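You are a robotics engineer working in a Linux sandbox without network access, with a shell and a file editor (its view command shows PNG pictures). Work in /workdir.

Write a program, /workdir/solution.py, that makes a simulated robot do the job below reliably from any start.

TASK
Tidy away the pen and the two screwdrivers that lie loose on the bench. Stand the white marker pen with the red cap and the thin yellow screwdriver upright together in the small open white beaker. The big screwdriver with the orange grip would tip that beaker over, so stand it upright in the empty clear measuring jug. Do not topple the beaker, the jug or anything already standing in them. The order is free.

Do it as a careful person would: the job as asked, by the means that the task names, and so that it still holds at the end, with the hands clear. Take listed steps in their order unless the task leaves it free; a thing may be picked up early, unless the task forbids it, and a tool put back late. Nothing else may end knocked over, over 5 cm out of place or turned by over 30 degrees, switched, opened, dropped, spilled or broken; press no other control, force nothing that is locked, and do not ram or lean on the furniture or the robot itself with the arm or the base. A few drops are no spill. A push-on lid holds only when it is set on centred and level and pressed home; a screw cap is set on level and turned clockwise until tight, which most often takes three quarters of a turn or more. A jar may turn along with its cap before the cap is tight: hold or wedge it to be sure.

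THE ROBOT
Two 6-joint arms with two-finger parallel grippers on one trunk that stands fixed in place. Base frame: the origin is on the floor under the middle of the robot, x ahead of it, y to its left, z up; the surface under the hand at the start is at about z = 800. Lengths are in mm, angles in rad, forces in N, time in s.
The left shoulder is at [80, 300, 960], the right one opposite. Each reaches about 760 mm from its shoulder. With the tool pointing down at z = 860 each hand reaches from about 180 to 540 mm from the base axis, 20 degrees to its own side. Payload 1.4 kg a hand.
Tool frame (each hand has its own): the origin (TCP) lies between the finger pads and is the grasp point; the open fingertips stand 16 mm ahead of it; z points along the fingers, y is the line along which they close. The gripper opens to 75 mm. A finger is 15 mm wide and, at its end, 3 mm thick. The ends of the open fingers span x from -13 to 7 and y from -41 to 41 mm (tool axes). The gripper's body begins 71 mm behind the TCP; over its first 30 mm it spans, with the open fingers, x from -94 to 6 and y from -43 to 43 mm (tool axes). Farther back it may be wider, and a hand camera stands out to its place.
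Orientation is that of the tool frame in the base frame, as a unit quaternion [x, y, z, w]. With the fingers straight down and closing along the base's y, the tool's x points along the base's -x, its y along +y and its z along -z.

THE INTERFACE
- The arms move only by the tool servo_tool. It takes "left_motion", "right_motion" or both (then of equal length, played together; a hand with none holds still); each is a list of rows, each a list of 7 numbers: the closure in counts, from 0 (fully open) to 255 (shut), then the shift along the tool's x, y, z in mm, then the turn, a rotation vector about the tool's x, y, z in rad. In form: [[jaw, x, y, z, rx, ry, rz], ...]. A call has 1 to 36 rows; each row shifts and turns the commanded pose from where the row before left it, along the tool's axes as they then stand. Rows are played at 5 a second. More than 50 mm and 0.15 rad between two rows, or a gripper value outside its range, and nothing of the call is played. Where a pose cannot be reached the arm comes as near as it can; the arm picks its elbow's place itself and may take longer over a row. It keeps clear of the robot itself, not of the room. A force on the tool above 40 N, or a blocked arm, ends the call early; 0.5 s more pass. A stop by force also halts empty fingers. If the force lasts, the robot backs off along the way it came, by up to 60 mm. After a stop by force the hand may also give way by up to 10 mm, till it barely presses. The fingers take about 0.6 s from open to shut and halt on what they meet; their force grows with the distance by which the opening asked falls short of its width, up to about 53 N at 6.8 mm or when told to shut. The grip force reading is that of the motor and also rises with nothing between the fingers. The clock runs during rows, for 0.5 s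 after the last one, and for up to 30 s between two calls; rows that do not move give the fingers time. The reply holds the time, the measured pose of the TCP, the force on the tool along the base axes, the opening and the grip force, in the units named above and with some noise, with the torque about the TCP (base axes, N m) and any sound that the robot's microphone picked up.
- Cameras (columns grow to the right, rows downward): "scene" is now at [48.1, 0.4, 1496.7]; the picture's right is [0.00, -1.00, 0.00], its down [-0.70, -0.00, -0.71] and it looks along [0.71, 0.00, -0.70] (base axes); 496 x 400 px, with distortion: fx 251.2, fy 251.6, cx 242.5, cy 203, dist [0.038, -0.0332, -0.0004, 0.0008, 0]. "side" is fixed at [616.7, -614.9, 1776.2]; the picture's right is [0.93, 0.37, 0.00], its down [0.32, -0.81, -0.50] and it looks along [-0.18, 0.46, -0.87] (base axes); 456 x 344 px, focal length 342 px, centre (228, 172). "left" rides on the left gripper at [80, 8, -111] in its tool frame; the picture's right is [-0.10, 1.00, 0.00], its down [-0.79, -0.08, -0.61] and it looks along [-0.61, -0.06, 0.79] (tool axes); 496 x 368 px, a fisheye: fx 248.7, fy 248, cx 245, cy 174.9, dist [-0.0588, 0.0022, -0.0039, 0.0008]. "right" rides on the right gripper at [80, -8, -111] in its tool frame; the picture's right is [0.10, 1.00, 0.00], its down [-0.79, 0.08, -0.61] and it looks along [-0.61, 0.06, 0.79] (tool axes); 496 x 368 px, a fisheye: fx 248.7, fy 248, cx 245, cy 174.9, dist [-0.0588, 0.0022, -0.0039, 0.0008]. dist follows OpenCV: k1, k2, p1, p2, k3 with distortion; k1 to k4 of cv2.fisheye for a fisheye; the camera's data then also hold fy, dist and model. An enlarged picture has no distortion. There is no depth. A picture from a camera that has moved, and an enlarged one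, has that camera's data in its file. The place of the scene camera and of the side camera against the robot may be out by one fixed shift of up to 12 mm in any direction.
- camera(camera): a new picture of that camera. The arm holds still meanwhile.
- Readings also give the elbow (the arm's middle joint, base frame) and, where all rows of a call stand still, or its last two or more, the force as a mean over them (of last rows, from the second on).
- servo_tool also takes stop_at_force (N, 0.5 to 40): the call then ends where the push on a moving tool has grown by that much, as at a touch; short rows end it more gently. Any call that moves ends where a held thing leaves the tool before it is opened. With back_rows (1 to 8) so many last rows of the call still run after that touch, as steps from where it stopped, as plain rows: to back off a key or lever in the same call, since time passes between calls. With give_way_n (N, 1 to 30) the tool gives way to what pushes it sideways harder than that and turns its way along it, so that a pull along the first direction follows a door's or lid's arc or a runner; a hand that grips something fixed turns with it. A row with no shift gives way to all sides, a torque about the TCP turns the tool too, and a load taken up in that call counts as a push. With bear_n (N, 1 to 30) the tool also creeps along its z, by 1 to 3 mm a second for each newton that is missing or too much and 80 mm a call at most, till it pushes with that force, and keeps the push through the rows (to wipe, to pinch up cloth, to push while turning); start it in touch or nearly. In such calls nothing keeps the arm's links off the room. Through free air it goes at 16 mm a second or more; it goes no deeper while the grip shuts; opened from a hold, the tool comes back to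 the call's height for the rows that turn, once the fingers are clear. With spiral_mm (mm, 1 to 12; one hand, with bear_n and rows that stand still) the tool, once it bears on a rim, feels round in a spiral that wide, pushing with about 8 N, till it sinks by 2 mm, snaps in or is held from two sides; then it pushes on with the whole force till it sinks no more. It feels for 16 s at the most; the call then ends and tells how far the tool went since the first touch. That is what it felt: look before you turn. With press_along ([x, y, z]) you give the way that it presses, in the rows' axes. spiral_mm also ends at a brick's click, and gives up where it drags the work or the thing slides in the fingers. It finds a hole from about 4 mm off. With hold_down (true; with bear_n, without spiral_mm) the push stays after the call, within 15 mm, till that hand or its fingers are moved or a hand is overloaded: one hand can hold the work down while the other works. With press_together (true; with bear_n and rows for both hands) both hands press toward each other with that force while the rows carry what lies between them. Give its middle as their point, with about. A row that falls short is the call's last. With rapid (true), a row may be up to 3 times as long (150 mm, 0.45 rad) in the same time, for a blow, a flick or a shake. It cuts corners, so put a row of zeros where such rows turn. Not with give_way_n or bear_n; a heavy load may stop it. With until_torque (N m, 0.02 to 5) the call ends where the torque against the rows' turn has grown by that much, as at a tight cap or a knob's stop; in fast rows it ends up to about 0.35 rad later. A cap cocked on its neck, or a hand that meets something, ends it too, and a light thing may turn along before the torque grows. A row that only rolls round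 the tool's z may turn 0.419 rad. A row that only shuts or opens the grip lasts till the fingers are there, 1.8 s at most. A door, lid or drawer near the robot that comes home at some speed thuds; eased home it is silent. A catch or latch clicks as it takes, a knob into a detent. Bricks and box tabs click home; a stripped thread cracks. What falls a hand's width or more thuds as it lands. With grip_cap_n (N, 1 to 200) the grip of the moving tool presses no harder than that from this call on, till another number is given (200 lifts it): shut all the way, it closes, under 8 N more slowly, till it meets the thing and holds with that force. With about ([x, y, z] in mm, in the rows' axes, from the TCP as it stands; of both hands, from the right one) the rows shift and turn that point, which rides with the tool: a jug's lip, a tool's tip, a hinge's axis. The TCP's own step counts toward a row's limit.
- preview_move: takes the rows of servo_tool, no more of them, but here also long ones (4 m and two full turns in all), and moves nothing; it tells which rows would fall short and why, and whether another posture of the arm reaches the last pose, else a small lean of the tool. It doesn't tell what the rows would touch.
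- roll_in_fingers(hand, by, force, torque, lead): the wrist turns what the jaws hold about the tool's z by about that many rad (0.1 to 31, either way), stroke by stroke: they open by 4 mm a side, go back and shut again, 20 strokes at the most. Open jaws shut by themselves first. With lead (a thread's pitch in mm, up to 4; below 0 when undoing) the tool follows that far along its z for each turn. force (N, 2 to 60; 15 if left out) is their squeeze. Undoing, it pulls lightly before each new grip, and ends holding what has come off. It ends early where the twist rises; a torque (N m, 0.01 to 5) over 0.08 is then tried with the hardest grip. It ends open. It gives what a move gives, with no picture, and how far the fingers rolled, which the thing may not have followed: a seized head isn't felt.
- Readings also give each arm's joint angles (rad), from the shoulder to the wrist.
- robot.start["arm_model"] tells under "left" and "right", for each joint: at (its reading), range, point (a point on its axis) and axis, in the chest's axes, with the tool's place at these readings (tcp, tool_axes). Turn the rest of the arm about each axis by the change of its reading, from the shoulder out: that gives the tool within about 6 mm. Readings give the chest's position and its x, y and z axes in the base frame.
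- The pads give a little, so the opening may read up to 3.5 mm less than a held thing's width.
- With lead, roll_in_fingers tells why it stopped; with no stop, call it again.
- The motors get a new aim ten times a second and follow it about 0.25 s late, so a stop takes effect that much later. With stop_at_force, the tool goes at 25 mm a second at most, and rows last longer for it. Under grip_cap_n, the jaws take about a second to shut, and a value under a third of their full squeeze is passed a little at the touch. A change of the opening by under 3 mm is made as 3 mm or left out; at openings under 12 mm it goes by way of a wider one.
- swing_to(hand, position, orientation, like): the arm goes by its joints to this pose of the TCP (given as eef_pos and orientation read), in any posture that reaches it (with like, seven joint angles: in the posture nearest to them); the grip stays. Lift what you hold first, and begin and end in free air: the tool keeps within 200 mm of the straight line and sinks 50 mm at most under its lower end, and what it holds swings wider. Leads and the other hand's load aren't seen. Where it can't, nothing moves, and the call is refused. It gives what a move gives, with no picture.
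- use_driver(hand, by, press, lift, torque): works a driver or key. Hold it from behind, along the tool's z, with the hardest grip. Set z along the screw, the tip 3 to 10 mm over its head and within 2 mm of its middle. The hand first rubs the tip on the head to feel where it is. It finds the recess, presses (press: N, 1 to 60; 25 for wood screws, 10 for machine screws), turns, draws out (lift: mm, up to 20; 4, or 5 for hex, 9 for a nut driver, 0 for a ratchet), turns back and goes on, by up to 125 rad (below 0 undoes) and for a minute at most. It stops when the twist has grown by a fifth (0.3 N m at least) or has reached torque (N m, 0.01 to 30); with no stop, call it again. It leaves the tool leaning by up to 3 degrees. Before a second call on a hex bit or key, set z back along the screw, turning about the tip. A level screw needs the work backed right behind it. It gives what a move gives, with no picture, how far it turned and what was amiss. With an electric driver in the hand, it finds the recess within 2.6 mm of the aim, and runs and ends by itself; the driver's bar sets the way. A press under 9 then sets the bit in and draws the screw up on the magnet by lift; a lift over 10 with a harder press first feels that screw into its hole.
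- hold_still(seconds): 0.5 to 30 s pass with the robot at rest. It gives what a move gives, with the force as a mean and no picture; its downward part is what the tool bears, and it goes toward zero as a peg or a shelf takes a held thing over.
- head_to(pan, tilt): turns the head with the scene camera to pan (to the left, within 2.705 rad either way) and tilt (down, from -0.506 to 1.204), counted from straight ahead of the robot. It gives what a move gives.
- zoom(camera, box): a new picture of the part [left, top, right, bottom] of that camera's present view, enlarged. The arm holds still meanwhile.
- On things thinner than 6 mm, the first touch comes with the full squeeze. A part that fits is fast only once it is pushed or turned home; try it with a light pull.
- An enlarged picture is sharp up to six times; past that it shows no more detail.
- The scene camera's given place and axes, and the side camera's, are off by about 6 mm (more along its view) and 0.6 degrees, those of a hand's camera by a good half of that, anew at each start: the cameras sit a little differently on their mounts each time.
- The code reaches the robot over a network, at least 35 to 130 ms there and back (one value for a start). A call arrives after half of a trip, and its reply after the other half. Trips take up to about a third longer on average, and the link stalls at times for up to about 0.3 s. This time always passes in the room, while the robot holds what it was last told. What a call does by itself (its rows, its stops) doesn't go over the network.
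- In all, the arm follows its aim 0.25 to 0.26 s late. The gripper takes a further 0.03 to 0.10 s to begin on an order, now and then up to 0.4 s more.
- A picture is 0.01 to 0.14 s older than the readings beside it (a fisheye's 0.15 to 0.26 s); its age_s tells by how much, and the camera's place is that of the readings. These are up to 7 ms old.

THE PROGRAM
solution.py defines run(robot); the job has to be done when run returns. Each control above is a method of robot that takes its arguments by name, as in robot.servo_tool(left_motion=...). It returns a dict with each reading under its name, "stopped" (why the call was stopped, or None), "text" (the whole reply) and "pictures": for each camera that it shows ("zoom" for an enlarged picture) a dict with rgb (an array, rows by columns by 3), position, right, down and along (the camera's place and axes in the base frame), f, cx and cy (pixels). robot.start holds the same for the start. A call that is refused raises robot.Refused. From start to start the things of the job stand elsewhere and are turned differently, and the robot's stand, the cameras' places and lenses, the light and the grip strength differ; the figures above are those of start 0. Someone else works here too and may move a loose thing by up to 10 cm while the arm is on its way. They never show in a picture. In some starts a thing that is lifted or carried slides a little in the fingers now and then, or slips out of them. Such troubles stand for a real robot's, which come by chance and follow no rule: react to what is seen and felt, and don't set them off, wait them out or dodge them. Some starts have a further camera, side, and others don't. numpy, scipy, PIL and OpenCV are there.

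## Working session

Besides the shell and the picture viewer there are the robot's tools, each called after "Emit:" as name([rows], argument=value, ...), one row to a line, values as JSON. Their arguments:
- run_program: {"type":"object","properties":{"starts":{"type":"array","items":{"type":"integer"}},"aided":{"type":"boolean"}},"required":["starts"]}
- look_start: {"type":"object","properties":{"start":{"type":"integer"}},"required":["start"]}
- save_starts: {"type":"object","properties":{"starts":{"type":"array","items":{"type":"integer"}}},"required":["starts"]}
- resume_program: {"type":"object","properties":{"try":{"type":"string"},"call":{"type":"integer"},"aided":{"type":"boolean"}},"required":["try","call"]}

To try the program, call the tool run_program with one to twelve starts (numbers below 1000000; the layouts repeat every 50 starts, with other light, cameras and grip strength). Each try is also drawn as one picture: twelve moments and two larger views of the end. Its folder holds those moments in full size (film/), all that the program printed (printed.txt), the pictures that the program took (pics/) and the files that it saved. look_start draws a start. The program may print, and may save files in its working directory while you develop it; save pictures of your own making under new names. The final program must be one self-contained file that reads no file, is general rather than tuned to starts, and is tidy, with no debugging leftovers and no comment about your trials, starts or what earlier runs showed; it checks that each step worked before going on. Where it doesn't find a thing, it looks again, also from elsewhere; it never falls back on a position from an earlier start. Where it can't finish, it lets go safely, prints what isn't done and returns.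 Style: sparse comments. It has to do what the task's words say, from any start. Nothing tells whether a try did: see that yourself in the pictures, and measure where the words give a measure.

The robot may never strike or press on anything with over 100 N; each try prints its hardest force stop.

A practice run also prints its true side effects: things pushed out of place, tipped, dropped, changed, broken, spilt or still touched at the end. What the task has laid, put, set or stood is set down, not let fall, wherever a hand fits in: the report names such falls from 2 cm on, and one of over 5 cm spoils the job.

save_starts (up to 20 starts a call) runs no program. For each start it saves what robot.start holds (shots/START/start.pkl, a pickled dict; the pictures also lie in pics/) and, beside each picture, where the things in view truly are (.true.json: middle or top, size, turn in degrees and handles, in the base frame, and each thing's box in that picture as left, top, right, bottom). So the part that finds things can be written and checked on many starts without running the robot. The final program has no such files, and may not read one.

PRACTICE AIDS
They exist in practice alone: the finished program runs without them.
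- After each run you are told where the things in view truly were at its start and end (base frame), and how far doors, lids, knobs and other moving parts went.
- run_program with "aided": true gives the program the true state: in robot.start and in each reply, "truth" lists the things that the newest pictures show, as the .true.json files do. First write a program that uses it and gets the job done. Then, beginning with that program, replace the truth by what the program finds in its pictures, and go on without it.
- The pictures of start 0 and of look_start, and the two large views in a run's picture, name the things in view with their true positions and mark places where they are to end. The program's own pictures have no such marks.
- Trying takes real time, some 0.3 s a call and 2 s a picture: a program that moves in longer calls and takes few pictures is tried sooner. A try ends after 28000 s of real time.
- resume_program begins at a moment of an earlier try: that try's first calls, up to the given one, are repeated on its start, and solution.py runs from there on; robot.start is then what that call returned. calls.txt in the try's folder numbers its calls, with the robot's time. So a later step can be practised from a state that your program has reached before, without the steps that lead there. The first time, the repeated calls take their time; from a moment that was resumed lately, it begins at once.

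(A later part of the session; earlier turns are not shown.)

Emit:
run_program(starts=[24,74,14,18,23,28,10,12,15,3], aided=true)

```text
start 24: the program ran to its end; ended at 337 s after 311 calls; force stops 0; side effects: none; picture: runs/020_start24/film.png
truly, at the start (base frame, mm): marker pen middle [443.0, 121.0, 809.0], turned 171.0 degrees; concentrate beaker middle [446.0, 31.0, 834.0], turned -52.0 degrees; precision driver middle [340.0, 314.0, 805.0], turned -46.0 degrees; cross screwdriver middle [354.0, -470.0, 815.0], turned 127.0 degrees; measuring jug middle [381.0, -156.0, 872.0], turned 73.0 degrees; probe lead middle [572.0, -245.0, 815.0]; meter probe middle [572.0, -388.0, 805.0], turned -90.0 degrees; servo motor middle [595.0, 335.0, 813.0], turned -55.0 degrees; meter probe middle [602.0, -388.0, 805.0], turned -90.0 degrees; multimeter dial middle [627.0, -250.0, 839.0], turned to 0.0 degrees (shut 0.0, open 120.0); vice screw middle [620.0, 401.0, 822.0], turned to 0.0 degrees (shut 0.0, open 1800.0); multimeter middle [639.0, -250.0, 820.0], turned -90.0 degrees; probe lead middle [643.0, -349.0, 809.0]; vice jaw middle [620.0, 443.0, 826.0], slid to 0.0 (shut 0.0, open 30.0); relay middle [665.0, 335.0, 809.0], turned -80.0 degrees; board vice middle [620.0, 470.0, 820.0], turned -90.0 degrees
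truly, at the end (base frame, mm): marker pen middle [453.0, 18.0, 872.0], turned -95.0 degrees; concentrate beaker middle [450.0, 29.0, 834.0], turned -53.0 degrees; precision driver middle [460.0, 36.0, 863.0], turned -156.0 degrees; cross screwdriver middle [409.0, -169.0, 906.0], turned -169.0 degrees; measuring jug middle [381.0, -156.0, 872.0], turned 73.0 degrees; screen cloth middle [427.0, 803.0, 801.0], its own corners [[311.0, 912.0, 801.0], [317.0, 694.0, 802.0], [537.0, 699.0, 801.0], [531.0, 917.0, 801.0]], 100% lying open; board brush middle [620.0, -615.0, 817.0], turned -10.0 degrees; meter probe middle [572.0, -388.0, 805.0], turned -90.0 degrees
truly, parts that move: multimeter dial turns from 0 (shut) to 120 (open) degrees: 0 at the start, 0 to 0 on the way, 0 at the end; vice screw turns from 0 (shut) to 1800 (open) degrees: 0 at the start, 0 to 0 on the way, 0 at the end; vice jaw slides from 0 (shut) to 30 (open) mm: 0 at the start, 0 to 0 on the way, 0 at the end; test motor disc turns from 0 (shut) to 360 (open) degrees: -0 at the start, -0 to -0 on the way, -0 at the end; left robot wheel turns from 0 (shut) to 360 (open) degrees: -0 at the start, -0 to -0 on the way, -0 at the end
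Done: the pen and the thin screwdriver stand in the beaker, the big screwdriver in the jug.

start 74: the program ran to its end; ended at 453 s after 417 calls; force stops 0; side effects: none; picture: runs/020_start74/film.png
truly, at the start (base frame, mm): marker pen middle [443.0, 121.0, 809.0], turned 171.0 degrees; concentrate beaker middle [446.0, 31.0, 834.0], turned -52.0 degrees; precision driver middle [340.0, 314.0, 805.0], turned -46.0 degrees; cross screwdriver middle [354.0, -470.0, 815.0], turned 127.0 degrees; measuring jug middle [381.0, -156.0, 872.0], turned 73.0 degrees; probe lead middle [572.0, -245.0, 815.0]; meter probe middle [572.0, -388.0, 805.0], turned -90.0 degrees; servo motor middle [595.0, 335.0, 813.0], turned -55.0 degrees; meter probe middle [602.0, -388.0, 805.0], turned -90.0 degrees; multimeter dial middle [627.0, -250.0, 839.0], turned to 0.0 degrees (shut 0.0, open 120.0); vice screw middle [620.0, 401.0, 822.0], turned to 0.0 degrees (shut 0.0, open 1800.0); multimeter middle [639.0, -250.0, 820.0], turned -90.0 degrees; probe lead middle [643.0, -349.0, 809.0]; vice jaw middle [620.0, 443.0, 826.0], slid to 0.0 (shut 0.0, open 30.0); relay middle [665.0, 335.0, 809.0], turned -80.0 degrees; board vice middle [620.0, 470.0, 820.0], turned -90.0 degrees
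truly, at the end (base frame, mm): marker pen middle [433.0, 27.0, 871.0], turned -154.0 degrees; concentrate beaker middle [446.0, 31.0, 834.0], turned -52.0 degrees; precision driver middle [446.0, 44.0, 863.0], turned -66.0 degrees; cross screwdriver middle [401.0, -153.0, 904.0], turned -134.0 degrees; measuring jug middle [383.0, -152.0, 872.0], turned 70.0 degrees; screen cloth middle [427.0, 803.0, 801.0], its own corners [[311.0, 912.0, 801.0], [317.0, 694.0, 802.0], [537.0, 699.0, 801.0], [531.0, 917.0, 801.0]], 100% lying open; board brush middle [620.0, -615.0, 817.0], turned -10.0 degrees; meter probe middle [572.0, -388.0, 805.0], turned -90.0 degrees
truly, parts that move: multimeter dial turns from 0 (shut) to 120 (open) degrees: 0 at the start, 0 to 0 on the way, 0 at the end; vice screw turns from 0 (shut) to 1800 (open) degrees: 0 at the start, 0 to 0 on the way, 0 at the end; vice jaw slides from 0 (shut) to 30 (open) mm: 0 at the start, 0 to 0 on the way, 0 at the end; test motor disc turns from 0 (shut) to 360 (open) degrees: -0 at the start, -0 to -0 on the way, -0 at the end; left robot wheel turns from 0 (shut) to 360 (open) degrees: -0 at the start, -0 to -0 on the way, -0 at the end
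Setback: the left arm was held up: stopped in row 6 (left hand): the held thing left the tool; the commanded pose is now the measured one.
Done: the pen and the thin screwdriver stand in the beaker, the big screwdriver in the jug.

start 14: the program ran to its end; ended at 389 s after 365 calls; force stops 0; side effects: none; picture: runs/020_start14/film.png
truly, at the start (base frame, mm): marker pen middle [461.0, 254.0, 809.0], turned -57.0 degrees; concentrate beaker middle [569.0, 20.0, 834.0], turned 152.0 degrees; precision driver middle [384.0, 91.0, 805.0], turned 122.0 degrees; cross screwdriver middle [394.0, -344.0, 815.0], turned 110.0 degrees; measuring jug middle [468.0, -136.0, 872.0], turned -170.0 degrees; probe lead middle [622.0, -245.0, 815.0]; meter probe middle [622.0, -388.0, 805.0], turned -90.0 degrees; servo motor middle [645.0, 335.0, 813.0], turned -55.0 degrees; meter probe middle [652.0, -388.0, 805.0], turned -90.0 degrees; multimeter dial middle [677.0, -250.0, 839.0], turned to 0.0 degrees (shut 0.0, open 120.0); vice screw middle [670.0, 401.0, 822.0], turned to 0.0 degrees (shut 0.0, open 1800.0); multimeter middle [689.0, -250.0, 820.0], turned -90.0 degrees; probe lead middle [693.0, -349.0, 809.0]; vice jaw middle [670.0, 443.0, 826.0], slid to 0.0 (shut 0.0, open 30.0); relay middle [715.0, 335.0, 809.0], turned -80.0 degrees; board vice middle [670.0, 470.0, 820.0], turned -90.0 degrees
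truly, at the end (base frame, mm): marker pen middle [577.0, 9.0, 872.0], turned -70.0 degrees; concentrate beaker middle [571.0, 20.0, 834.0], turned 153.0 degrees; precision driver middle [578.0, 29.0, 863.0], turned -144.0 degrees; cross screwdriver middle [510.0, -143.0, 905.0], turned 153.0 degrees; measuring jug middle [468.0, -136.0, 872.0], turned -170.0 degrees; screen cloth middle [477.0, 803.0, 801.0], its own corners [[361.0, 912.0, 801.0], [367.0, 694.0, 802.0], [587.0, 699.0, 801.0], [581.0, 917.0, 801.0]], 100% lying open
truly, parts that move: multimeter dial turns from 0 (shut) to 120 (open) degrees: 0 at the start, 0 to 0 on the way, 0 at the end; vice screw turns from 0 (shut) to 1800 (open) degrees: 0 at the start, 0 to 0 on the way, 0 at the end; vice jaw slides from 0 (shut) to 30 (open) mm: 0 at the start, 0 to 0 on the way, 0 at the end; test motor disc turns from 0 (shut) to 360 (open) degrees: -0 at the start, -0 to -0 on the way, -0 at the end; left robot wheel turns from 0 (shut) to 360 (open) degrees: -0 at the start, -0 to -0 on the way, -0 at the end; robot power switch slides from 0 (shut) to 8 (open) mm: -0 at the start, -0 to -0 on the way, -0 at the end
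Setback: the thin screwdriver is not where it was.
Done: the pen and the thin screwdriver stand in the beaker, the big screwdriver in the jug.

start 18: the program ran to its end; ended at 431 s after 411 calls; force stops 0; side effects: none; picture: runs/020_start18/film.png
truly, at the start (base frame, mm): marker pen middle [485.0, 276.0, 809.0], turned 135.0 degrees; concentrate beaker middle [365.0, 74.0, 834.0], turned -148.0 degrees; precision driver middle [388.0, 262.0, 805.0], turned 99.0 degrees; cross screwdriver middle [374.0, -370.0, 815.0], turned 158.0 degrees; measuring jug middle [430.0, -198.0, 872.0], turned -146.0 degrees; meter probe middle [572.0, -338.0, 805.0], turned -90.0 degrees; meter probe middle [602.0, -338.0, 805.0], turned -90.0 degrees; probe lead middle [572.0, -195.0, 815.0]; probe lead middle [643.0, -299.0, 809.0]; multimeter dial middle [627.0, -200.0, 839.0], turned to 0.0 degrees (shut 0.0, open 120.0); multimeter middle [639.0, -200.0, 820.0], turned -90.0 degrees; lithium cell middle [630.0, -430.0, 812.0], turned -90.0 degrees; lithium cell middle [630.0, -464.0, 812.0], turned -90.0 degrees; cell tray middle [630.0, -465.0, 805.0], turned -90.0 degrees; servo motor middle [595.0, 385.0, 813.0], turned -55.0 degrees; test motor disc middle [730.0, -335.0, 846.0], turned to -0.0 degrees (shut 0.0, open 360.0)
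truly, at the end (base frame, mm): marker pen middle [359.0, 62.0, 872.0], turned -116.0 degrees; concentrate beaker middle [363.0, 73.0, 834.0], turned -146.0 degrees; precision driver middle [375.0, 75.0, 863.0], turned 159.0 degrees; cross screwdriver middle [452.0, -163.0, 904.0], turned -83.0 degrees; measuring jug middle [430.0, -198.0, 872.0], turned -146.0 degrees; screen cloth middle [427.0, 853.0, 801.0], its own corners [[311.0, 962.0, 801.0], [317.0, 744.0, 802.0], [537.0, 749.0, 801.0], [531.0, 967.0, 801.0]], 100% lying open
truly, parts that move: multimeter dial turns from 0 (shut) to 120 (open) degrees: 0 at the start, 0 to 0 on the way, 0 at the end; test motor disc turns from 0 (shut) to 360 (open) degrees: -0 at the start, -0 to -0 on the way, -0 at the end; left robot wheel turns from 0 (shut) to 360 (open) degrees: -0 at the start, -0 to -0 on the way, -0 at the end; vice screw turns from 0 (shut) to 1800 (open) degrees: 0 at the start, 0 to 0 on the way, 0 at the end; robot power switch slides from 0 (shut) to 8 (open) mm: -0 at the start, -0 to -0 on the way, -0 at the end; vice jaw slides from 0 (shut) to 30 (open) mm: 0 at the start, 0 to 0 on the way, 0 at the end
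Setback: the marker pen is not where it was.
Done: the pen and the thin screwdriver stand in the beaker, the big screwdriver in the jug.

start 23: the program ran to its end; ended at 574 s after 477 calls; force stops 0; side effects: none; picture: runs/020_start23/film.png
truly, at the start (base frame, mm): marker pen middle [532.0, 253.0, 809.0], turned 137.0 degrees; concentrate beaker middle [414.0, 83.0, 834.0], turned -133.0 degrees; precision driver middle [527.0, 155.0, 805.0], turned -3.0 degrees; cross screwdriver middle [507.0, -444.0, 815.0], turned 133.0 degrees; measuring jug middle [473.0, -108.0, 872.0], turned -25.0 degrees; meter probe middle [622.0, -338.0, 805.0], turned -90.0 degrees; probe lead middle [622.0, -195.0, 815.0]; meter probe middle [652.0, -338.0, 805.0], turned -90.0 degrees; servo motor middle [645.0, 385.0, 813.0], turned -55.0 degrees; multimeter dial middle [677.0, -200.0, 839.0], turned to 0.0 degrees (shut 0.0, open 120.0); probe lead middle [693.0, -299.0, 809.0]; multimeter middle [689.0, -200.0, 820.0], turned -90.0 degrees; lithium cell middle [680.0, -430.0, 812.0], turned -90.0 degrees; vice screw middle [670.0, 451.0, 822.0], turned to 0.0 degrees (shut 0.0, open 1800.0); lithium cell middle [680.0, -464.0, 812.0], turned -90.0 degrees; cell tray middle [680.0, -465.0, 805.0], turned -90.0 degrees
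truly, at the end (base frame, mm): marker pen middle [407.0, 74.0, 870.0], turned -171.0 degrees; concentrate beaker middle [419.0, 80.0, 834.0], turned -133.0 degrees; precision driver middle [429.0, 88.0, 863.0], turned -168.0 degrees; cross screwdriver middle [487.0, -101.0, 905.0], turned -175.0 degrees; measuring jug middle [473.0, -108.0, 872.0], turned -25.0 degrees; screen cloth middle [477.0, 853.0, 801.0], its own corners [[361.0, 962.0, 801.0], [367.0, 744.0, 802.0], [587.0, 749.0, 801.0], [581.0, 967.0, 801.0]], 100% lying open
truly, parts that move: multimeter dial turns from 0 (shut) to 120 (open) degrees: 0 at the start, 0 to 0 on the way, 0 at the end; vice screw turns from 0 (shut) to 1800 (open) degrees: 0 at the start, 0 to 0 on the way, 0 at the end; test motor disc turns from 0 (shut) to 360 (open) degrees: -0 at the start, -0 to -0 on the way, -0 at the end; left robot wheel turns from 0 (shut) to 360 (open) degrees: -0 at the start, -0 to -0 on the way, -0 at the end; vice jaw slides from 0 (shut) to 30 (open) mm: 0 at the start, 0 to 0 on the way, 0 at the end; robot power switch slides from 0 (shut) to 8 (open) mm: -0 at the start, -0 to -0 on the way, -0 at the end
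Setback: the left arm was held up: stopped in row 1 (left hand): the held thing left the tool; the commanded pose is now the measured one.
Setback: the right arm was held up: out of reach.
Done: the pen and the thin screwdriver stand in the beaker, the big screwdriver in the jug.

start 28: the program ran to its end; ended at 371 s after 354 calls; force stops 0; side effects: none; picture: runs/020_start28/film.png
truly, at the start (base frame, mm): marker pen middle [474.0, 253.0, 809.0], turned 2.0 degrees; concentrate beaker middle [532.0, 119.0, 834.0], turned 172.0 degrees; precision driver middle [338.0, 251.0, 805.0], turned -138.0 degrees; cross screwdriver middle [403.0, -379.0, 815.0], turned -158.0 degrees; measuring jug middle [421.0, -96.0, 872.0], turned -53.0 degrees; meter probe middle [572.0, -338.0, 805.0], turned -90.0 degrees; probe lead middle [572.0, -195.0, 815.0]; meter probe middle [602.0, -338.0, 805.0], turned -90.0 degrees; servo motor middle [595.0, 385.0, 813.0], turned -55.0 degrees; multimeter dial middle [627.0, -200.0, 839.0], turned to 0.0 degrees (shut 0.0, open 120.0); probe lead middle [643.0, -299.0, 809.0]; multimeter middle [639.0, -200.0, 820.0], turned -90.0 degrees; lithium cell middle [630.0, -430.0, 812.0], turned -90.0 degrees; vice screw middle [620.0, 451.0, 822.0], turned to 0.0 degrees (shut 0.0, open 1800.0); relay middle [665.0, 385.0, 809.0], turned -80.0 degrees; lithium cell middle [630.0, -464.0, 812.0], turned -90.0 degrees
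truly, at the end (base frame, mm): marker pen middle [526.0, 107.0, 870.0], turned -153.0 degrees; concentrate beaker middle [535.0, 116.0, 834.0], turned 169.0 degrees; precision driver middle [546.0, 121.0, 863.0], turned -175.0 degrees; cross screwdriver middle [415.0, -56.0, 904.0], turned -82.0 degrees; measuring jug middle [421.0, -96.0, 872.0], turned -53.0 degrees; screen cloth middle [427.0, 853.0, 801.0], its own corners [[311.0, 962.0, 801.0], [317.0, 744.0, 802.0], [537.0, 749.0, 801.0], [531.0, 967.0, 801.0]], 100% lying open; vice jaw middle [620.0, 493.0, 826.0], slid to 0.0 (shut 0.0, open 30.0)
truly, parts that move: multimeter dial turns from 0 (shut) to 120 (open) degrees: 0 at the start, 0 to 0 on the way, 0 at the end; vice screw turns from 0 (shut) to 1800 (open) degrees: 0 at the start, 0 to 0 on the way, 0 at the end; test motor disc turns from 0 (shut) to 360 (open) degrees: -0 at the start, -0 to -0 on the way, -0 at the end; left robot wheel turns from 0 (shut) to 360 (open) degrees: -0 at the start, -0 to -0 on the way, -0 at the end; vice jaw slides from 0 (shut) to 30 (open) mm: 0 at the start, 0 to 0 on the way, 0 at the end; robot power switch slides from 0 (shut) to 8 (open) mm: -0 at the start, -0 to -0 on the way, -0 at the end
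Done: the pen and the thin screwdriver stand in the beaker, the big screwdriver in the jug.

start 10: the program ran to its end; ended at 448 s after 445 calls; force stops 0; side effects: none; picture: runs/020_start10/film.png
truly, at the start (base frame, mm): marker pen middle [493.0, 278.0, 809.0], turned 54.0 degrees; concentrate beaker middle [461.0, 26.0, 834.0], turned 64.0 degrees; precision driver middle [379.0, 260.0, 805.0], turned 84.0 degrees; cross screwdriver middle [506.0, -425.0, 815.0], turned -51.0 degrees; measuring jug middle [459.0, -173.0, 872.0], turned 10.0 degrees; probe lead middle [622.0, -245.0, 815.0]; meter probe middle [622.0, -388.0, 805.0], turned -90.0 degrees; servo motor middle [645.0, 335.0, 813.0], turned -55.0 degrees; meter probe middle [652.0, -388.0, 805.0], turned -90.0 degrees; multimeter dial middle [677.0, -250.0, 839.0], turned to 0.0 degrees (shut 0.0, open 120.0); vice screw middle [670.0, 401.0, 822.0], turned to 0.0 degrees (shut 0.0, open 1800.0); multimeter middle [689.0, -250.0, 820.0], turned -90.0 degrees; probe lead middle [693.0, -349.0, 809.0]; vice jaw middle [670.0, 443.0, 826.0], slid to 0.0 (shut 0.0, open 30.0); relay middle [715.0, 335.0, 809.0], turned -80.0 degrees; board vice middle [670.0, 470.0, 820.0], turned -90.0 degrees
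truly, at the end (base frame, mm): marker pen middle [448.0, 23.0, 870.0], turned 173.0 degrees; concentrate beaker middle [461.0, 25.0, 834.0], turned 63.0 degrees; precision driver middle [455.0, 37.0, 864.0], turned -22.0 degrees; cross screwdriver middle [469.0, -180.0, 903.0], turned 169.0 degrees; measuring jug middle [461.0, -171.0, 872.0], turned 10.0 degrees; screen cloth middle [477.0, 803.0, 801.0], its own corners [[361.0, 912.0, 801.0], [367.0, 694.0, 802.0], [587.0, 699.0, 801.0], [581.0, 917.0, 801.0]], 100% lying open
truly, parts that move: multimeter dial turns from 0 (shut) to 120 (open) degrees: 0 at the start, 0 to 0 on the way, 0 at the end; vice screw turns from 0 (shut) to 1800 (open) degrees: 0 at the start, 0 to 0 on the way, 0 at the end; vice jaw slides from 0 (shut) to 30 (open) mm: 0 at the start, 0 to 0 on the way, 0 at the end; test motor disc turns from 0 (shut) to 360 (open) degrees: -0 at the start, -0 to -0 on the way, -0 at the end; left robot wheel turns from 0 (shut) to 360 (open) degrees: -0 at the start, -0 to -0 on the way, -0 at the end; robot power switch slides from 0 (shut) to 8 (open) mm: -0 at the start, -0 to -0 on the way, -0 at the end
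Setback: the fingers met something beside the big screwdriver.
Done: the pen and the thin screwdriver stand in the beaker, the big screwdriver in the jug.

start 12: the program ran to its end; ended at 380 s after 358 calls; force stops 0; side effects: none; picture: runs/020_start12/film.png
truly, at the start (base frame, mm): marker pen middle [612.0, 263.0, 809.0], turned 75.0 degrees; concentrate beaker middle [534.0, 55.0, 834.0], turned -164.0 degrees; precision driver middle [471.0, 263.0, 805.0], turned -21.0 degrees; cross screwdriver middle [492.0, -377.0, 815.0], turned 57.0 degrees; measuring jug middle [524.0, -112.0, 872.0], turned 63.0 degrees; meter probe middle [672.0, -338.0, 805.0], turned -90.0 degrees; probe lead middle [672.0, -195.0, 815.0]; meter probe middle [702.0, -338.0, 805.0], turned -90.0 degrees; servo motor middle [695.0, 385.0, 813.0], turned -55.0 degrees; multimeter dial middle [727.0, -200.0, 839.0], turned to 0.0 degrees (shut 0.0, open 120.0); probe lead middle [743.0, -299.0, 809.0]; vice screw middle [720.0, 451.0, 822.0], turned to 0.0 degrees (shut 0.0, open 1800.0); lithium cell middle [730.0, -430.0, 812.0], turned -90.0 degrees; multimeter middle [739.0, -200.0, 820.0], turned -90.0 degrees; lithium cell middle [730.0, -464.0, 812.0], turned -90.0 degrees; cell tray middle [730.0, -465.0, 805.0], turned -90.0 degrees
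truly, at the end (base frame, mm): marker pen middle [548.0, 42.0, 872.0], turned 118.0 degrees; concentrate beaker middle [539.0, 51.0, 834.0], turned -164.0 degrees; precision driver middle [542.0, 63.0, 863.0], turned -122.0 degrees; cross screwdriver middle [548.0, -218.0, 905.0], turned 180.0 degrees; measuring jug middle [528.0, -207.0, 872.0], turned 58.0 degrees
truly, parts that move: multimeter dial turns from 0 (shut) to 120 (open) degrees: 0 at the start, 0 to 0 on the way, 0 at the end; vice screw turns from 0 (shut) to 1800 (open) degrees: 0 at the start, 0 to 0 on the way, 0 at the end; left robot wheel turns from 0 (shut) to 360 (open) degrees: -0 at the start, -0 to -0 on the way, -0 at the end; vice jaw slides from 0 (shut) to 30 (open) mm: 0 at the start, 0 to 0 on the way, 0 at the end; robot power switch slides from 0 (shut) to 8 (open) mm: -0 at the start, -0 to -0 on the way, -0 at the end; test motor disc turns from 0 (shut) to 360 (open) degrees: -0 at the start, -0 to -0 on the way, -0 at the end
Done: the pen and the thin screwdriver stand in the beaker, the big screwdriver in the jug.

start 15: the program ran to its end; ended at 453 s after 396 calls; force stops 0; side effects: none; picture: runs/020_start15/film.png
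truly, at the start (base frame, mm): marker pen middle [611.0, 264.0, 809.0], turned 122.0 degrees; concentrate beaker middle [534.0, 2.0, 834.0], turned -1.0 degrees; precision driver middle [465.0, 231.0, 805.0], turned 143.0 degrees; cross screwdriver middle [494.0, -323.0, 815.0], turned 178.0 degrees; measuring jug middle [500.0, -161.0, 872.0], turned -10.0 degrees; probe lead middle [672.0, -245.0, 815.0]; meter probe middle [672.0, -388.0, 805.0], turned -90.0 degrees; servo motor middle [695.0, 335.0, 813.0], turned -55.0 degrees; meter probe middle [702.0, -388.0, 805.0], turned -90.0 degrees; multimeter dial middle [727.0, -250.0, 839.0], turned to 0.0 degrees (shut 0.0, open 120.0); vice screw middle [720.0, 401.0, 822.0], turned to 0.0 degrees (shut 0.0, open 1800.0); multimeter middle [739.0, -250.0, 820.0], turned -90.0 degrees; probe lead middle [743.0, -349.0, 809.0]; vice jaw middle [720.0, 443.0, 826.0], slid to 0.0 (shut 0.0, open 30.0); board vice middle [720.0, 470.0, 820.0], turned -90.0 degrees; relay middle [765.0, 335.0, 809.0], turned -80.0 degrees
truly, at the end (base frame, mm): marker pen middle [543.0, -9.0, 871.0], turned -19.0 degrees; concentrate beaker middle [535.0, 2.0, 834.0], turned -1.0 degrees; precision driver middle [524.0, 5.0, 863.0], turned 1.0 degrees; cross screwdriver middle [518.0, -160.0, 906.0], turned -162.0 degrees; measuring jug middle [500.0, -161.0, 872.0], turned -10.0 degrees; screen cloth middle [527.0, 803.0, 801.0], its own corners [[411.0, 912.0, 801.0], [417.0, 694.0, 802.0], [637.0, 699.0, 801.0], [631.0, 917.0, 801.0]], 100% lying open
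truly, parts that move: multimeter dial turns from 0 (shut) to 120 (open) degrees: 0 at the start, 0 to 0 on the way, 0 at the end; vice screw turns from 0 (shut) to 1800 (open) degrees: 0 at the start, 0 to 0 on the way, 0 at the end; vice jaw slides from 0 (shut) to 30 (open) mm: 0 at the start, 0 to 0 on the way, 0 at the end; left robot wheel turns from 0 (shut) to 360 (open) degrees: -0 at the start, -0 to -0 on the way, -0 at the end; robot power switch slides from 0 (shut) to 8 (open) mm: -0 at the start, -0 to -0 on the way, -0 at the end; test motor disc turns from 0 (shut) to 360 (open) degrees: -0 at the start, -0 to -0 on the way, -0 at the end
Setback: the thin screwdriver is not where it was.
Done: the pen and the thin screwdriver stand in the beaker, the big screwdriver in the jug.

start 3: the program ran to its end; ended at 396 s after 378 calls; force stops 2, the hardest at 40 N; side effects: none; picture: runs/020_start3/film.png
truly, at the start (base frame, mm): marker pen middle [561.0, 363.0, 809.0], turned -72.0 degrees; concentrate beaker middle [577.0, 124.0, 834.0], turned 73.0 degrees; precision driver middle [453.0, 423.0, 805.0], turned -165.0 degrees; cross screwdriver middle [463.0, -315.0, 815.0], turned 115.0 degrees; measuring jug middle [514.0, -81.0, 872.0], turned -83.0 degrees; meter probe middle [672.0, -288.0, 805.0], turned -90.0 degrees; meter probe middle [702.0, -288.0, 805.0], turned -90.0 degrees; probe lead middle [672.0, -145.0, 815.0]; lithium cell middle [730.0, -380.0, 812.0], turned -90.0 degrees; probe lead middle [743.0, -249.0, 809.0]; lithium cell middle [730.0, -414.0, 812.0], turned -90.0 degrees; cell tray middle [730.0, -415.0, 805.0], turned -90.0 degrees; multimeter dial middle [727.0, -150.0, 839.0],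 turned to 0.0 degrees (shut 0.0, open 120.0); lithium cell middle [730.0, -448.0, 812.0], turned -90.0 degrees; multimeter middle [739.0, -150.0, 820.0], turned -90.0 degrees; board brush middle [720.0, -515.0, 817.0], turned -10.0 degrees
truly, at the end (base frame, mm): marker pen middle [576.0, 121.0, 871.0], turned -2.0 degrees; concentrate beaker middle [586.0, 127.0, 834.0], turned 71.0 degrees; precision driver middle [595.0, 118.0, 864.0], turned 107.0 degrees; cross screwdriver middle [538.0, -53.0, 905.0], turned -143.0 degrees; measuring jug middle [514.0, -80.0, 872.0], turned -83.0 degrees
truly, parts that move: multimeter dial turns from 0 (shut) to 120 (open) degrees: 0 at the start, 0 to 0 on the way, 0 at the end; vice screw turns from 0 (shut) to 1800 (open) degrees: 0 at the start, 0 to 0 on the way, 0 at the end; left robot wheel turns from 0 (shut) to 360 (open) degrees: -0 at the start, -0 to -0 on the way, -0 at the end; vice jaw slides from 0 (shut) to 30 (open) mm: 0 at the start, 0 to 0 on the way, 0 at the end; robot power switch slides from 0 (shut) to 8 (open) mm: -0 at the start, -0 to -0 on the way, -0 at the end
Setback: the marker pen is not where it was.
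Done: the pen and the thin screwdriver stand in the beaker, the big screwdriver in the jug.
```

```bash
cd /workdir/dev; ls; ls ../runs | tail -30; wc -l p*.py
```

```text
bak1
bak2
base.py
build.sh
col.py
dr.py
ed.py
exp2.py
exp_head.py
feas.py
floor_cases.pkl
inh.py
jug.py
lib.py
ls.py
m1.png
m2.png
mont.py
ob.sh
p1_geom.py
p2_see.py
p3_plan.py
p4_aided.py
p4_job.py
p5_dev.py
plan_test.py
rep.sh
sh.py
strip.py
sv.py
t1.py
t10.py
t11.py
t12.py
t13.py
t14.py
t15.py
t16.py
t17.py
t18.py
t19.py
t2.py
t20.py
t21.py
t22.py
t23.py
t24.py
t25.py
t3.py
t4.py
t5.py
t6.py
t7.py
t8.py
t9.py
tab.py
tmp
v2.py
017_start15
017_start16
017_start7
017_start9
018_start11
018_start14
018_start16
018_start9
019_start17
019_start18
019_start19
019_start20
019_start22
019_start23
019_start24
019_start25
019_start26
019_start27
019_start28
019_start29
020_start10
020_start12
020_start14
020_start15
020_start18
020_start23
020_start24
020_start28
020_start3
020_start74
  400 p1_geom.py
  357 p2_see.py
  342 p3_plan.py
  126 p4_aided.py
  447 p4_job.py
   90 p5_dev.py
   27 plan_test.py
 1789 total
```

```bash
cd /workdir/dev; cat p1_geom.py
```

```text
"""Stand a marker pen and a thin screwdriver in a beaker, and a big screwdriver in a jug."""
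from collections import Counter
from contextlib import suppress
from copy import copy
from dataclasses import dataclass, replace
from functools import cached_property
from itertools import product

import cv2
import numpy as np
from scipy import ndimage
from scipy.spatial.transform import Rotation

BENCH = 800.0
UP = np.array([0.0, 0.0, 1.0])
LEVEL = np.eye(3)[:2]
SIDE = {"left": 1.0, "right": -1.0}
OTHER = {"left": "right", "right": "left"}
rad = np.radians


class Setback(Exception):
    """A step did not work out; the job may be taken up again after a fresh look."""


def unit(v):
    v = np.asarray(v, float)
    return v / np.linalg.norm(v, axis=-1, keepdims=True)


def level(angle):
    angle = np.asarray(angle, float)
    return np.stack([np.cos(angle), np.sin(angle), np.zeros_like(angle)], -1)


def turn(rotvec):
    return Rotation.from_rotvec(rotvec).as_matrix()


def turn_between(a, b):
    """The least rotation that takes direction a to direction b."""
    normal = np.cross(a, b)
    size = np.linalg.norm(normal)
    return turn(normal / max(size, 1e-9) * np.arctan2(size, a @ b))


def angle_between(R0, R1):
    return Rotation.from_matrix(R0.T @ R1).magnitude()


def segment_distance(points, a, b):
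    t = np.clip((points - a) @ (b - a) / ((b - a) @ (b - a)), 0, 1)
    return np.linalg.norm(points - a - t[..., None] * (b - a), axis=-1)


# ---------------------------------------------------------------- the things

COLOUR_WEIGHT = {"red": 1.0, "yellow": 1.0, "orange": 1.0, "white": 0.7, "black": 0.5, "steel": 0.45, "wire": 1.2}


@dataclass(frozen=True)
class Shape:
    """A long round thing: sections of one colour, each with its outline as (distance from the tip, radius)."""
    name: str
    sections: tuple
    landmark: tuple  # the colour that is easiest to find, and how far from the tip its middle lies
    grip: float  # where it is held, from the end that goes down
    goes_in: str
    either_end: bool = False
    turned: bool = False

    @cached_property
    def outline(self):
        return np.array([point for _, points in self.sections for point in points], float)

    @property
    def length(self):
        return self.outline[-1, 0]

    @property
    def radius(self):
        return self.outline[:, 1].max()

    def radius_at(self, s):
        return np.interp(s, *self.outline.T)

    def held_up(self):
        """Against grey things and behind a clear wall, steel shows only as a thin line."""
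        return replace(self, sections=tuple(("wire" if c == "steel" else c, points) for c, points in self.sections))

    def reversed(self):
        sections = tuple((colour, tuple((self.length - s, r) for s, r in points[::-1]))
                         for colour, points in self.sections[::-1])
        return replace(self, sections=sections, landmark=(self.landmark[0], self.length - self.landmark[1]),
                       turned=not self.turned)


PEN = Shape("marker pen", (("red", ((0, 7.3), (1, 8.3), (9, 8.3))),
                           ("white", ((9, 8.5), (86.5, 8.5))),
                           ("red", ((89, 9), (130, 9), (135, 6)))),
            landmark=("red", 112), grip=108, goes_in="beaker", either_end=True)
THIN = Shape("thin screwdriver", (("steel", ((0, 0.8), (7, 1.6), (50, 1.6))),
                                  ("yellow", ((50, 2.5), (58, 5.4), (127, 5.4), (129, 4)))),
             landmark=("yellow", 90), grip=105, goes_in="beaker")
BIG = Shape("big screwdriver", (("steel", ((0, 1.5), (6, 3), (97.5, 3))),
                                ("orange", ((97.5, 7), (100.5, 11.5), (107, 12.4), (120, 12))),
                                ("black", ((120, 12), (140, 16), (165, 16.5), (179.5, 16.5))),
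                                ("orange", ((179.5, 16.5), (190, 16.2), (197, 13), (203, 5)))),
            landmark=("orange", 109), grip=172, goes_in="jug")
SHAPES = (PEN, THIN, BIG)


@dataclass
class Rod:
    shape: Shape
    tip: np.ndarray
    axis: np.ndarray  # from the tip toward the other end

    def at(self, s):
        return self.tip + np.multiply.outer(s, self.axis)

    def moved(self, P, R=np.eye(3)):
        return Rod(self.shape, P + R @ self.tip, R @ self.axis)

    def relative_to(self, P, R):
        return Rod(self.shape, R.T @ (self.tip - P), R.T @ self.axis)

    @property
    def pinch(self):
        """For a rod given in the tool frame: how far from its tip the fingers hold it."""
        return -self.tip[0] / self.axis[0]

    def reversed(self):
        return Rod(self.shape.reversed(), self.at(self.shape.length), -self.axis)

    def balls(self):
        s = np.linspace(2, self.shape.length - 2, 18)
        return self.at(s), self.shape.radius_at(s)

    def distance(self, points):
        s = np.clip((points - self.tip) @ self.axis, 0, self.shape.length)
        radius = np.maximum(self.shape.radius_at(s - 6), self.shape.radius_at(s + 6))
        return np.linalg.norm(points - self.at(s), axis=-1) - radius


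@dataclass
class Vessel:
    name: str
    colour: str
    height: float
    foot_radius: float
    rim_radius: float
    floor: float
    wall: float
    leeway: float  # left between a rod and the rim when the rod is let go
    lean: float  # of the first rod when it is let go, in degrees: enough to make it settle on that side
    foot: np.ndarray = None
    handle: np.ndarray = None  # level direction of the handle; the spout is opposite

    @property
    def rim(self):
        return self.foot + self.height * UP

    @property
    def depth(self):
        return self.height - self.floor

    @property
    def clear(self):
        return self.colour == "haze"

    def moved(self, by):
        return replace(self, foot=self.foot + by)

    def radius_at(self, z):
        return np.interp(z - BENCH, [0, self.height], [self.foot_radius, self.rim_radius])

    def corners(self):
        ring = self.rim_radius * level(np.arange(8) * np.pi / 4)
        return np.vstack([self.foot + ring, self.rim + ring])

    def balls(self):
        heights = np.arange(0.2, 1, 0.3) * self.height
        return self.foot + heights[:, None] * UP, self.radius_at(BENCH + heights)

    def holds(self, rod):
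        return rod.axis[2] > 0.7 and self.distance(rod.tip[None])[0] < 0

    def room(self, points):
        """Distance of points from the inner wall; unlimited above the rim."""
        free = self.radius_at(points[:, 2]) - self.wall - np.hypot(*(points - self.foot)[:, :2].T)
        return free + np.maximum(points[:, 2] - self.rim[2], 0) * 2

    def distance(self, points):
        out = np.hypot(*(points - self.foot)[:, :2].T) - self.radius_at(points[:, 2])
        over = points[:, 2] - self.rim[2]
        d = np.hypot(np.maximum(out, 0), np.maximum(over, 0)) + np.minimum(np.maximum(out, over), 0)
        if self.handle is not None:
            knee = self.rim + 94 * self.handle - 18 * UP
            for a, b in ((knee - 40 * self.handle, knee), (knee, knee - 95 * UP),
                         (self.rim - 8 * UP, self.rim - 8 * UP - 66 * self.handle)):
                d = np.minimum(d, segment_distance(points, a, b) - 9)
        return d


BEAKER = Vessel("beaker", "white", 68, 22, 24, floor=3, wall=2, leeway=2.8, lean=9.5)
JUG = Vessel("jug", "haze", 145, 49, 60, floor=11, wall=3, leeway=10, lean=11.5)


# ---------------------------------------------------------------- the arm

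BASE = np.array([60.0, 300.0, 960.0])  # of the left arm; the right one is its mirror image
SHOULDER, UPPER_ARM, FOREARM, ELBOW_BEND, WRIST_LINK = 20.0, 264.0, 252.3, 0.2402, 73.9
WRIST_TO_TCP = np.array([44.0, 0.0, 166.3])
JOINT_MIN = np.array([-2.58, -1.53, 0.40, -1.535, 0.035, -2.059])
JOINT_MAX = np.array([3.01, 2.05, 3.05, 1.535, 3.106, 2.059])
PARKED = np.array([-1.1, 0.22, 1.43, 1.35, np.pi / 2, 0.0])
FULL_OPENING = 75.0
HAND_CAMERA = np.array([80.0, 0.0, -111.0])


def mirror(hand):
    return np.diag([1.0, SIDE[hand], 1.0])


def forward(hand, q):
    """Tool position and axes for these joint angles, and balls that cover the arm's links."""
    out, across = level(-q[0]), level(np.pi / 2 - q[0])

    def pitched(angle):
        return np.sin(angle) * out + np.cos(angle) * UP

    elbow = BASE + SHOULDER * out + UPPER_ARM * pitched(q[1])
    knuckle = elbow + FOREARM * pitched(q[1] + q[2] - ELBOW_BEND)
    link, hinge = pitched(q[1:4].sum()), pitched(q[1:4].sum() - np.pi / 2)
    wrist = knuckle + WRIST_LINK * link
    z = np.sin(q[4]) * link - np.cos(q[4]) * across
    x = np.sin(q[5]) * np.cross(z, hinge) - np.cos(q[5]) * hinge
    R, M = np.c_[x, np.cross(z, x), z], mirror(hand)
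    links = np.array([wrist + 45 * hinge, knuckle + 25 * hinge, knuckle]
                     + [knuckle + t * (elbow - knuckle) for t in (0.25, 0.5, 0.75, 1)])
    return M @ (wrist + R @ WRIST_TO_TCP), M @ R @ M, links @ M


def inverse(hand, P, R):
    """Joint angles (elbow up) for a tool pose, or None beyond the arm's length."""
    M = mirror(hand)
    R = M @ R @ M
    wrist = M @ P - R @ WRIST_TO_TCP - BASE
    heading = np.arctan2(wrist[1], wrist[0])
    out, across = level(heading), level(heading + np.pi / 2)
    x, z = R[:, 0], R[:, 2]
    pitch = np.arctan2(z @ out, z[2]) % (2 * np.pi)
    r = wrist @ out - SHOULDER - WRIST_LINK * np.sin(pitch)
    h = wrist[2] - WRIST_LINK * np.cos(pitch)
    cosine = (r * r + h * h - UPPER_ARM ** 2 - FOREARM ** 2) / (2 * UPPER_ARM * FOREARM)
    if abs(cosine) > 1:
        return None
    bend = np.arccos(cosine)
    lift = np.arctan2(r, h) - np.arctan2(FOREARM * np.sin(bend), UPPER_ARM + FOREARM * cosine)
    hinge = np.sin(pitch) * UP - np.cos(pitch) * out
    return np.array([-heading, lift, bend + ELBOW_BEND, pitch - lift - bend - ELBOW_BEND,
                     np.arccos(np.clip(-z @ across, -1, 1)), np.arctan2(x @ np.cross(z, hinge), -x @ hinge)])


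def joint_margin(q):
    return -1.0 if q is None else min((q - JOINT_MIN).min(), (JOINT_MAX - q).min())


def hand_balls(hand, opening):
    """Balls in the tool frame that cover the gripper, wider far from the TCP, where the pose is less sure."""
    outline = [(6, 16), (6, 2), (6, -15), (6, -35), (6, -55), (6, -71), (-7, 16), (-14, 8), (-22, 0), (-31, -9),
               (-41, -19), (-58, -37), (-73, -47), (-88, -57), (-98, -71), (-8, -5), (-20, -30), (-45, -60)]
    balls = [(x, side * (opening / 2 + 1.5 + thick * (16 - z)), z, 1.5)
             for x, z in outline for side in (-1, 1) for thick in (0.07, 0.36)]
    balls += [(x, y, -88, 17) for x in (-86, -60, -34, -8) for y in (-34, 0, 34)]
    balls += [(-44, 0, -130, 32), (-44, 0, -166, 38), (83, 8 * SIDE[hand], -118, 18)]
    balls += [(x, 4 * SIDE[hand], -120, 9) for x in (10, 30, 50)]
    balls = np.array(balls)
    reach = np.linalg.norm(balls[:, :3], axis=1)
    return balls[:, :3], balls[:, 3] + np.clip(0.07 * (reach - 20), 0, 10)


def arm_balls(hand, q, opening):
    P, R, links = forward(hand, q)
    centres, radii = hand_balls(hand, opening)
    return np.vstack([P + centres @ R.T, links]), np.r_[radii, np.full(len(links), 48.0)]


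def tool_axes(to_tip, ahead, slant):
    """Tool axes for holding a rod: the fingers point 'ahead', slanted toward its tip, the camera on the tip's side."""
    ahead = unit(ahead - (ahead @ to_tip) * to_tip)
    z = np.sin(slant) * to_tip + np.cos(slant) * ahead
    x = np.cos(slant) * to_tip - np.sin(slant) * ahead
    return np.c_[x, np.cross(z, x), z]


class Arm:
    """Moves one hand, and keeps track of the pose it was last told."""

    def __init__(self, robot, hand):
        self.robot, self.hand = robot, hand
        self.take_reading(robot.start)
        self.aim = self.P, self.R
        self.opening = self.width
        self.held = None  # the rod in the fingers, in the tool frame
        self.droop = 0.0  # how much lower the hand was last seen to be than it reads

    def take_reading(self, reply):
        self.P = np.array(reply[self.hand + "_eef_pos"], float)
        self.R = Rotation.from_quat(reply[self.hand + "_orientation"]).as_matrix()
        self.q = np.delete(np.array(reply[self.hand + "_joint angles"], float), 2)
        self.width = float(reply[self.hand + "_width"])

    def balls(self):
        return arm_balls(self.hand, self.q, self.width)

    def follow(self, poses):
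        closure = float(np.clip(255 * (1 - self.opening / FULL_OPENING), 0, 255))
        for first in range(0, len(poses), 36):
            rows = []
            for P, R in poses[first:first + 36]:
                P0, R0 = self.aim
                rows.append([closure, *map(float, R0.T @ (P - P0)),
                             *map(float, Rotation.from_matrix(R0.T @ R).as_rotvec())])
                self.aim = P, R
            reply = self.robot.servo_tool(**{self.hand + "_motion": rows})
            self.take_reading(reply)
            if reply["stopped"] or "out of reach" in reply["text"]:
                self.aim = self.P, self.R
                raise Setback(f"the {self.hand} arm was held up: {reply['stopped'] or 'out of reach'}")

    def glide(self, pose_at, step):
        """Follows pose_at(0..1) with a soft start and end, in rows of at most about 'step' mm."""
        probe = [pose_at(t) for t in np.linspace(0, 1, 13)]
        longest = max(max(np.linalg.norm(b[0] - a[0]), 330 * angle_between(a[1], b[1]))
                      for a, b in zip(probe, probe[1:]))
        n = int(np.ceil(12 * longest * np.pi / 2 / step)) or 1
        self.follow([pose_at((1 - np.cos(np.pi * k / n)) / 2) for k in range(1, n + 1)])

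    def straight(self, P, R=None, step=25):
        P0, R0 = self.aim
        spin = np.zeros(3) if R is None else Rotation.from_matrix(R @ R0.T).as_rotvec()
        self.glide(lambda t: (P0 + t * (P - P0), turn(t * spin) @ R0), step)

    def shift(self, by, step=25):
        self.straight(self.aim[0] + by, step=step)

    def swing(self, q, step=40):
        q0 = inverse(self.hand, *self.aim)
        if q0 is None:
            self.straight(*forward(self.hand, self.q)[:2])
            q0 = self.q
        self.glide(lambda t: forward(self.hand, q0 + t * (q - q0))[:2], step)

    def settle(self, P, within, goes=6):
        """The joints are soft and sticky: aims off until the reading is at P."""
        for _ in range(goes):
            error = P - self.P
            if np.linalg.norm(error) < within or np.linalg.norm(self.aim[0] + error - P) > 25:
                break
            self.shift(error)

    def descend(self, P, way=UP, stop=-18):
        """Goes down the line through P until the arm stalls or is down to 'stop'. Heights are counted from P."""
        sunk, free = [], True
        for _ in range(45):
            height, patience = self.P[2] - P[2], 2 if self.P[2] - self.aim[0][2] > 10 else 4
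            if height < stop + 1.5 or (len(sunk) > patience and np.mean(sunk[-patience:]) < 1.1):
                break
            step = min(np.clip(height - 7, 4, 14) if free else 4, max(height - stop, 3))
            aside = P + height * way / way[2] - self.P
            self.shift(0.7 * free * aside - step * way / way[2], 12)
            sunk.append(height + P[2] - self.P[2])
            free = sunk[-1] > 0.5 * step
        return self.P[2] - P[2]

    def rise(self, by):
        """Goes straight up, so far or as far as the arm reaches."""
        heights = [h for h in np.linspace(0, by, 6) if joint_margin(inverse(self.hand, self.P + h * UP, self.R)) > 0.02]
        self.shift((max(heights, default=0) + self.P[2] - self.aim[0][2]) * UP, 14)

    def rest(self):
        self.follow([self.aim])

    def set_opening(self, opening):
        self.opening = float(opening)
        self.follow([self.aim] * 4)

    def let_go(self, opening):
        self.set_opening(opening)
        self.held = None

    @property
    def loaded(self):
        return self.held is not None and self.width > 4

    @property
    def parked(self):
        return np.abs(self.q - PARKED).max() < 0.15
```

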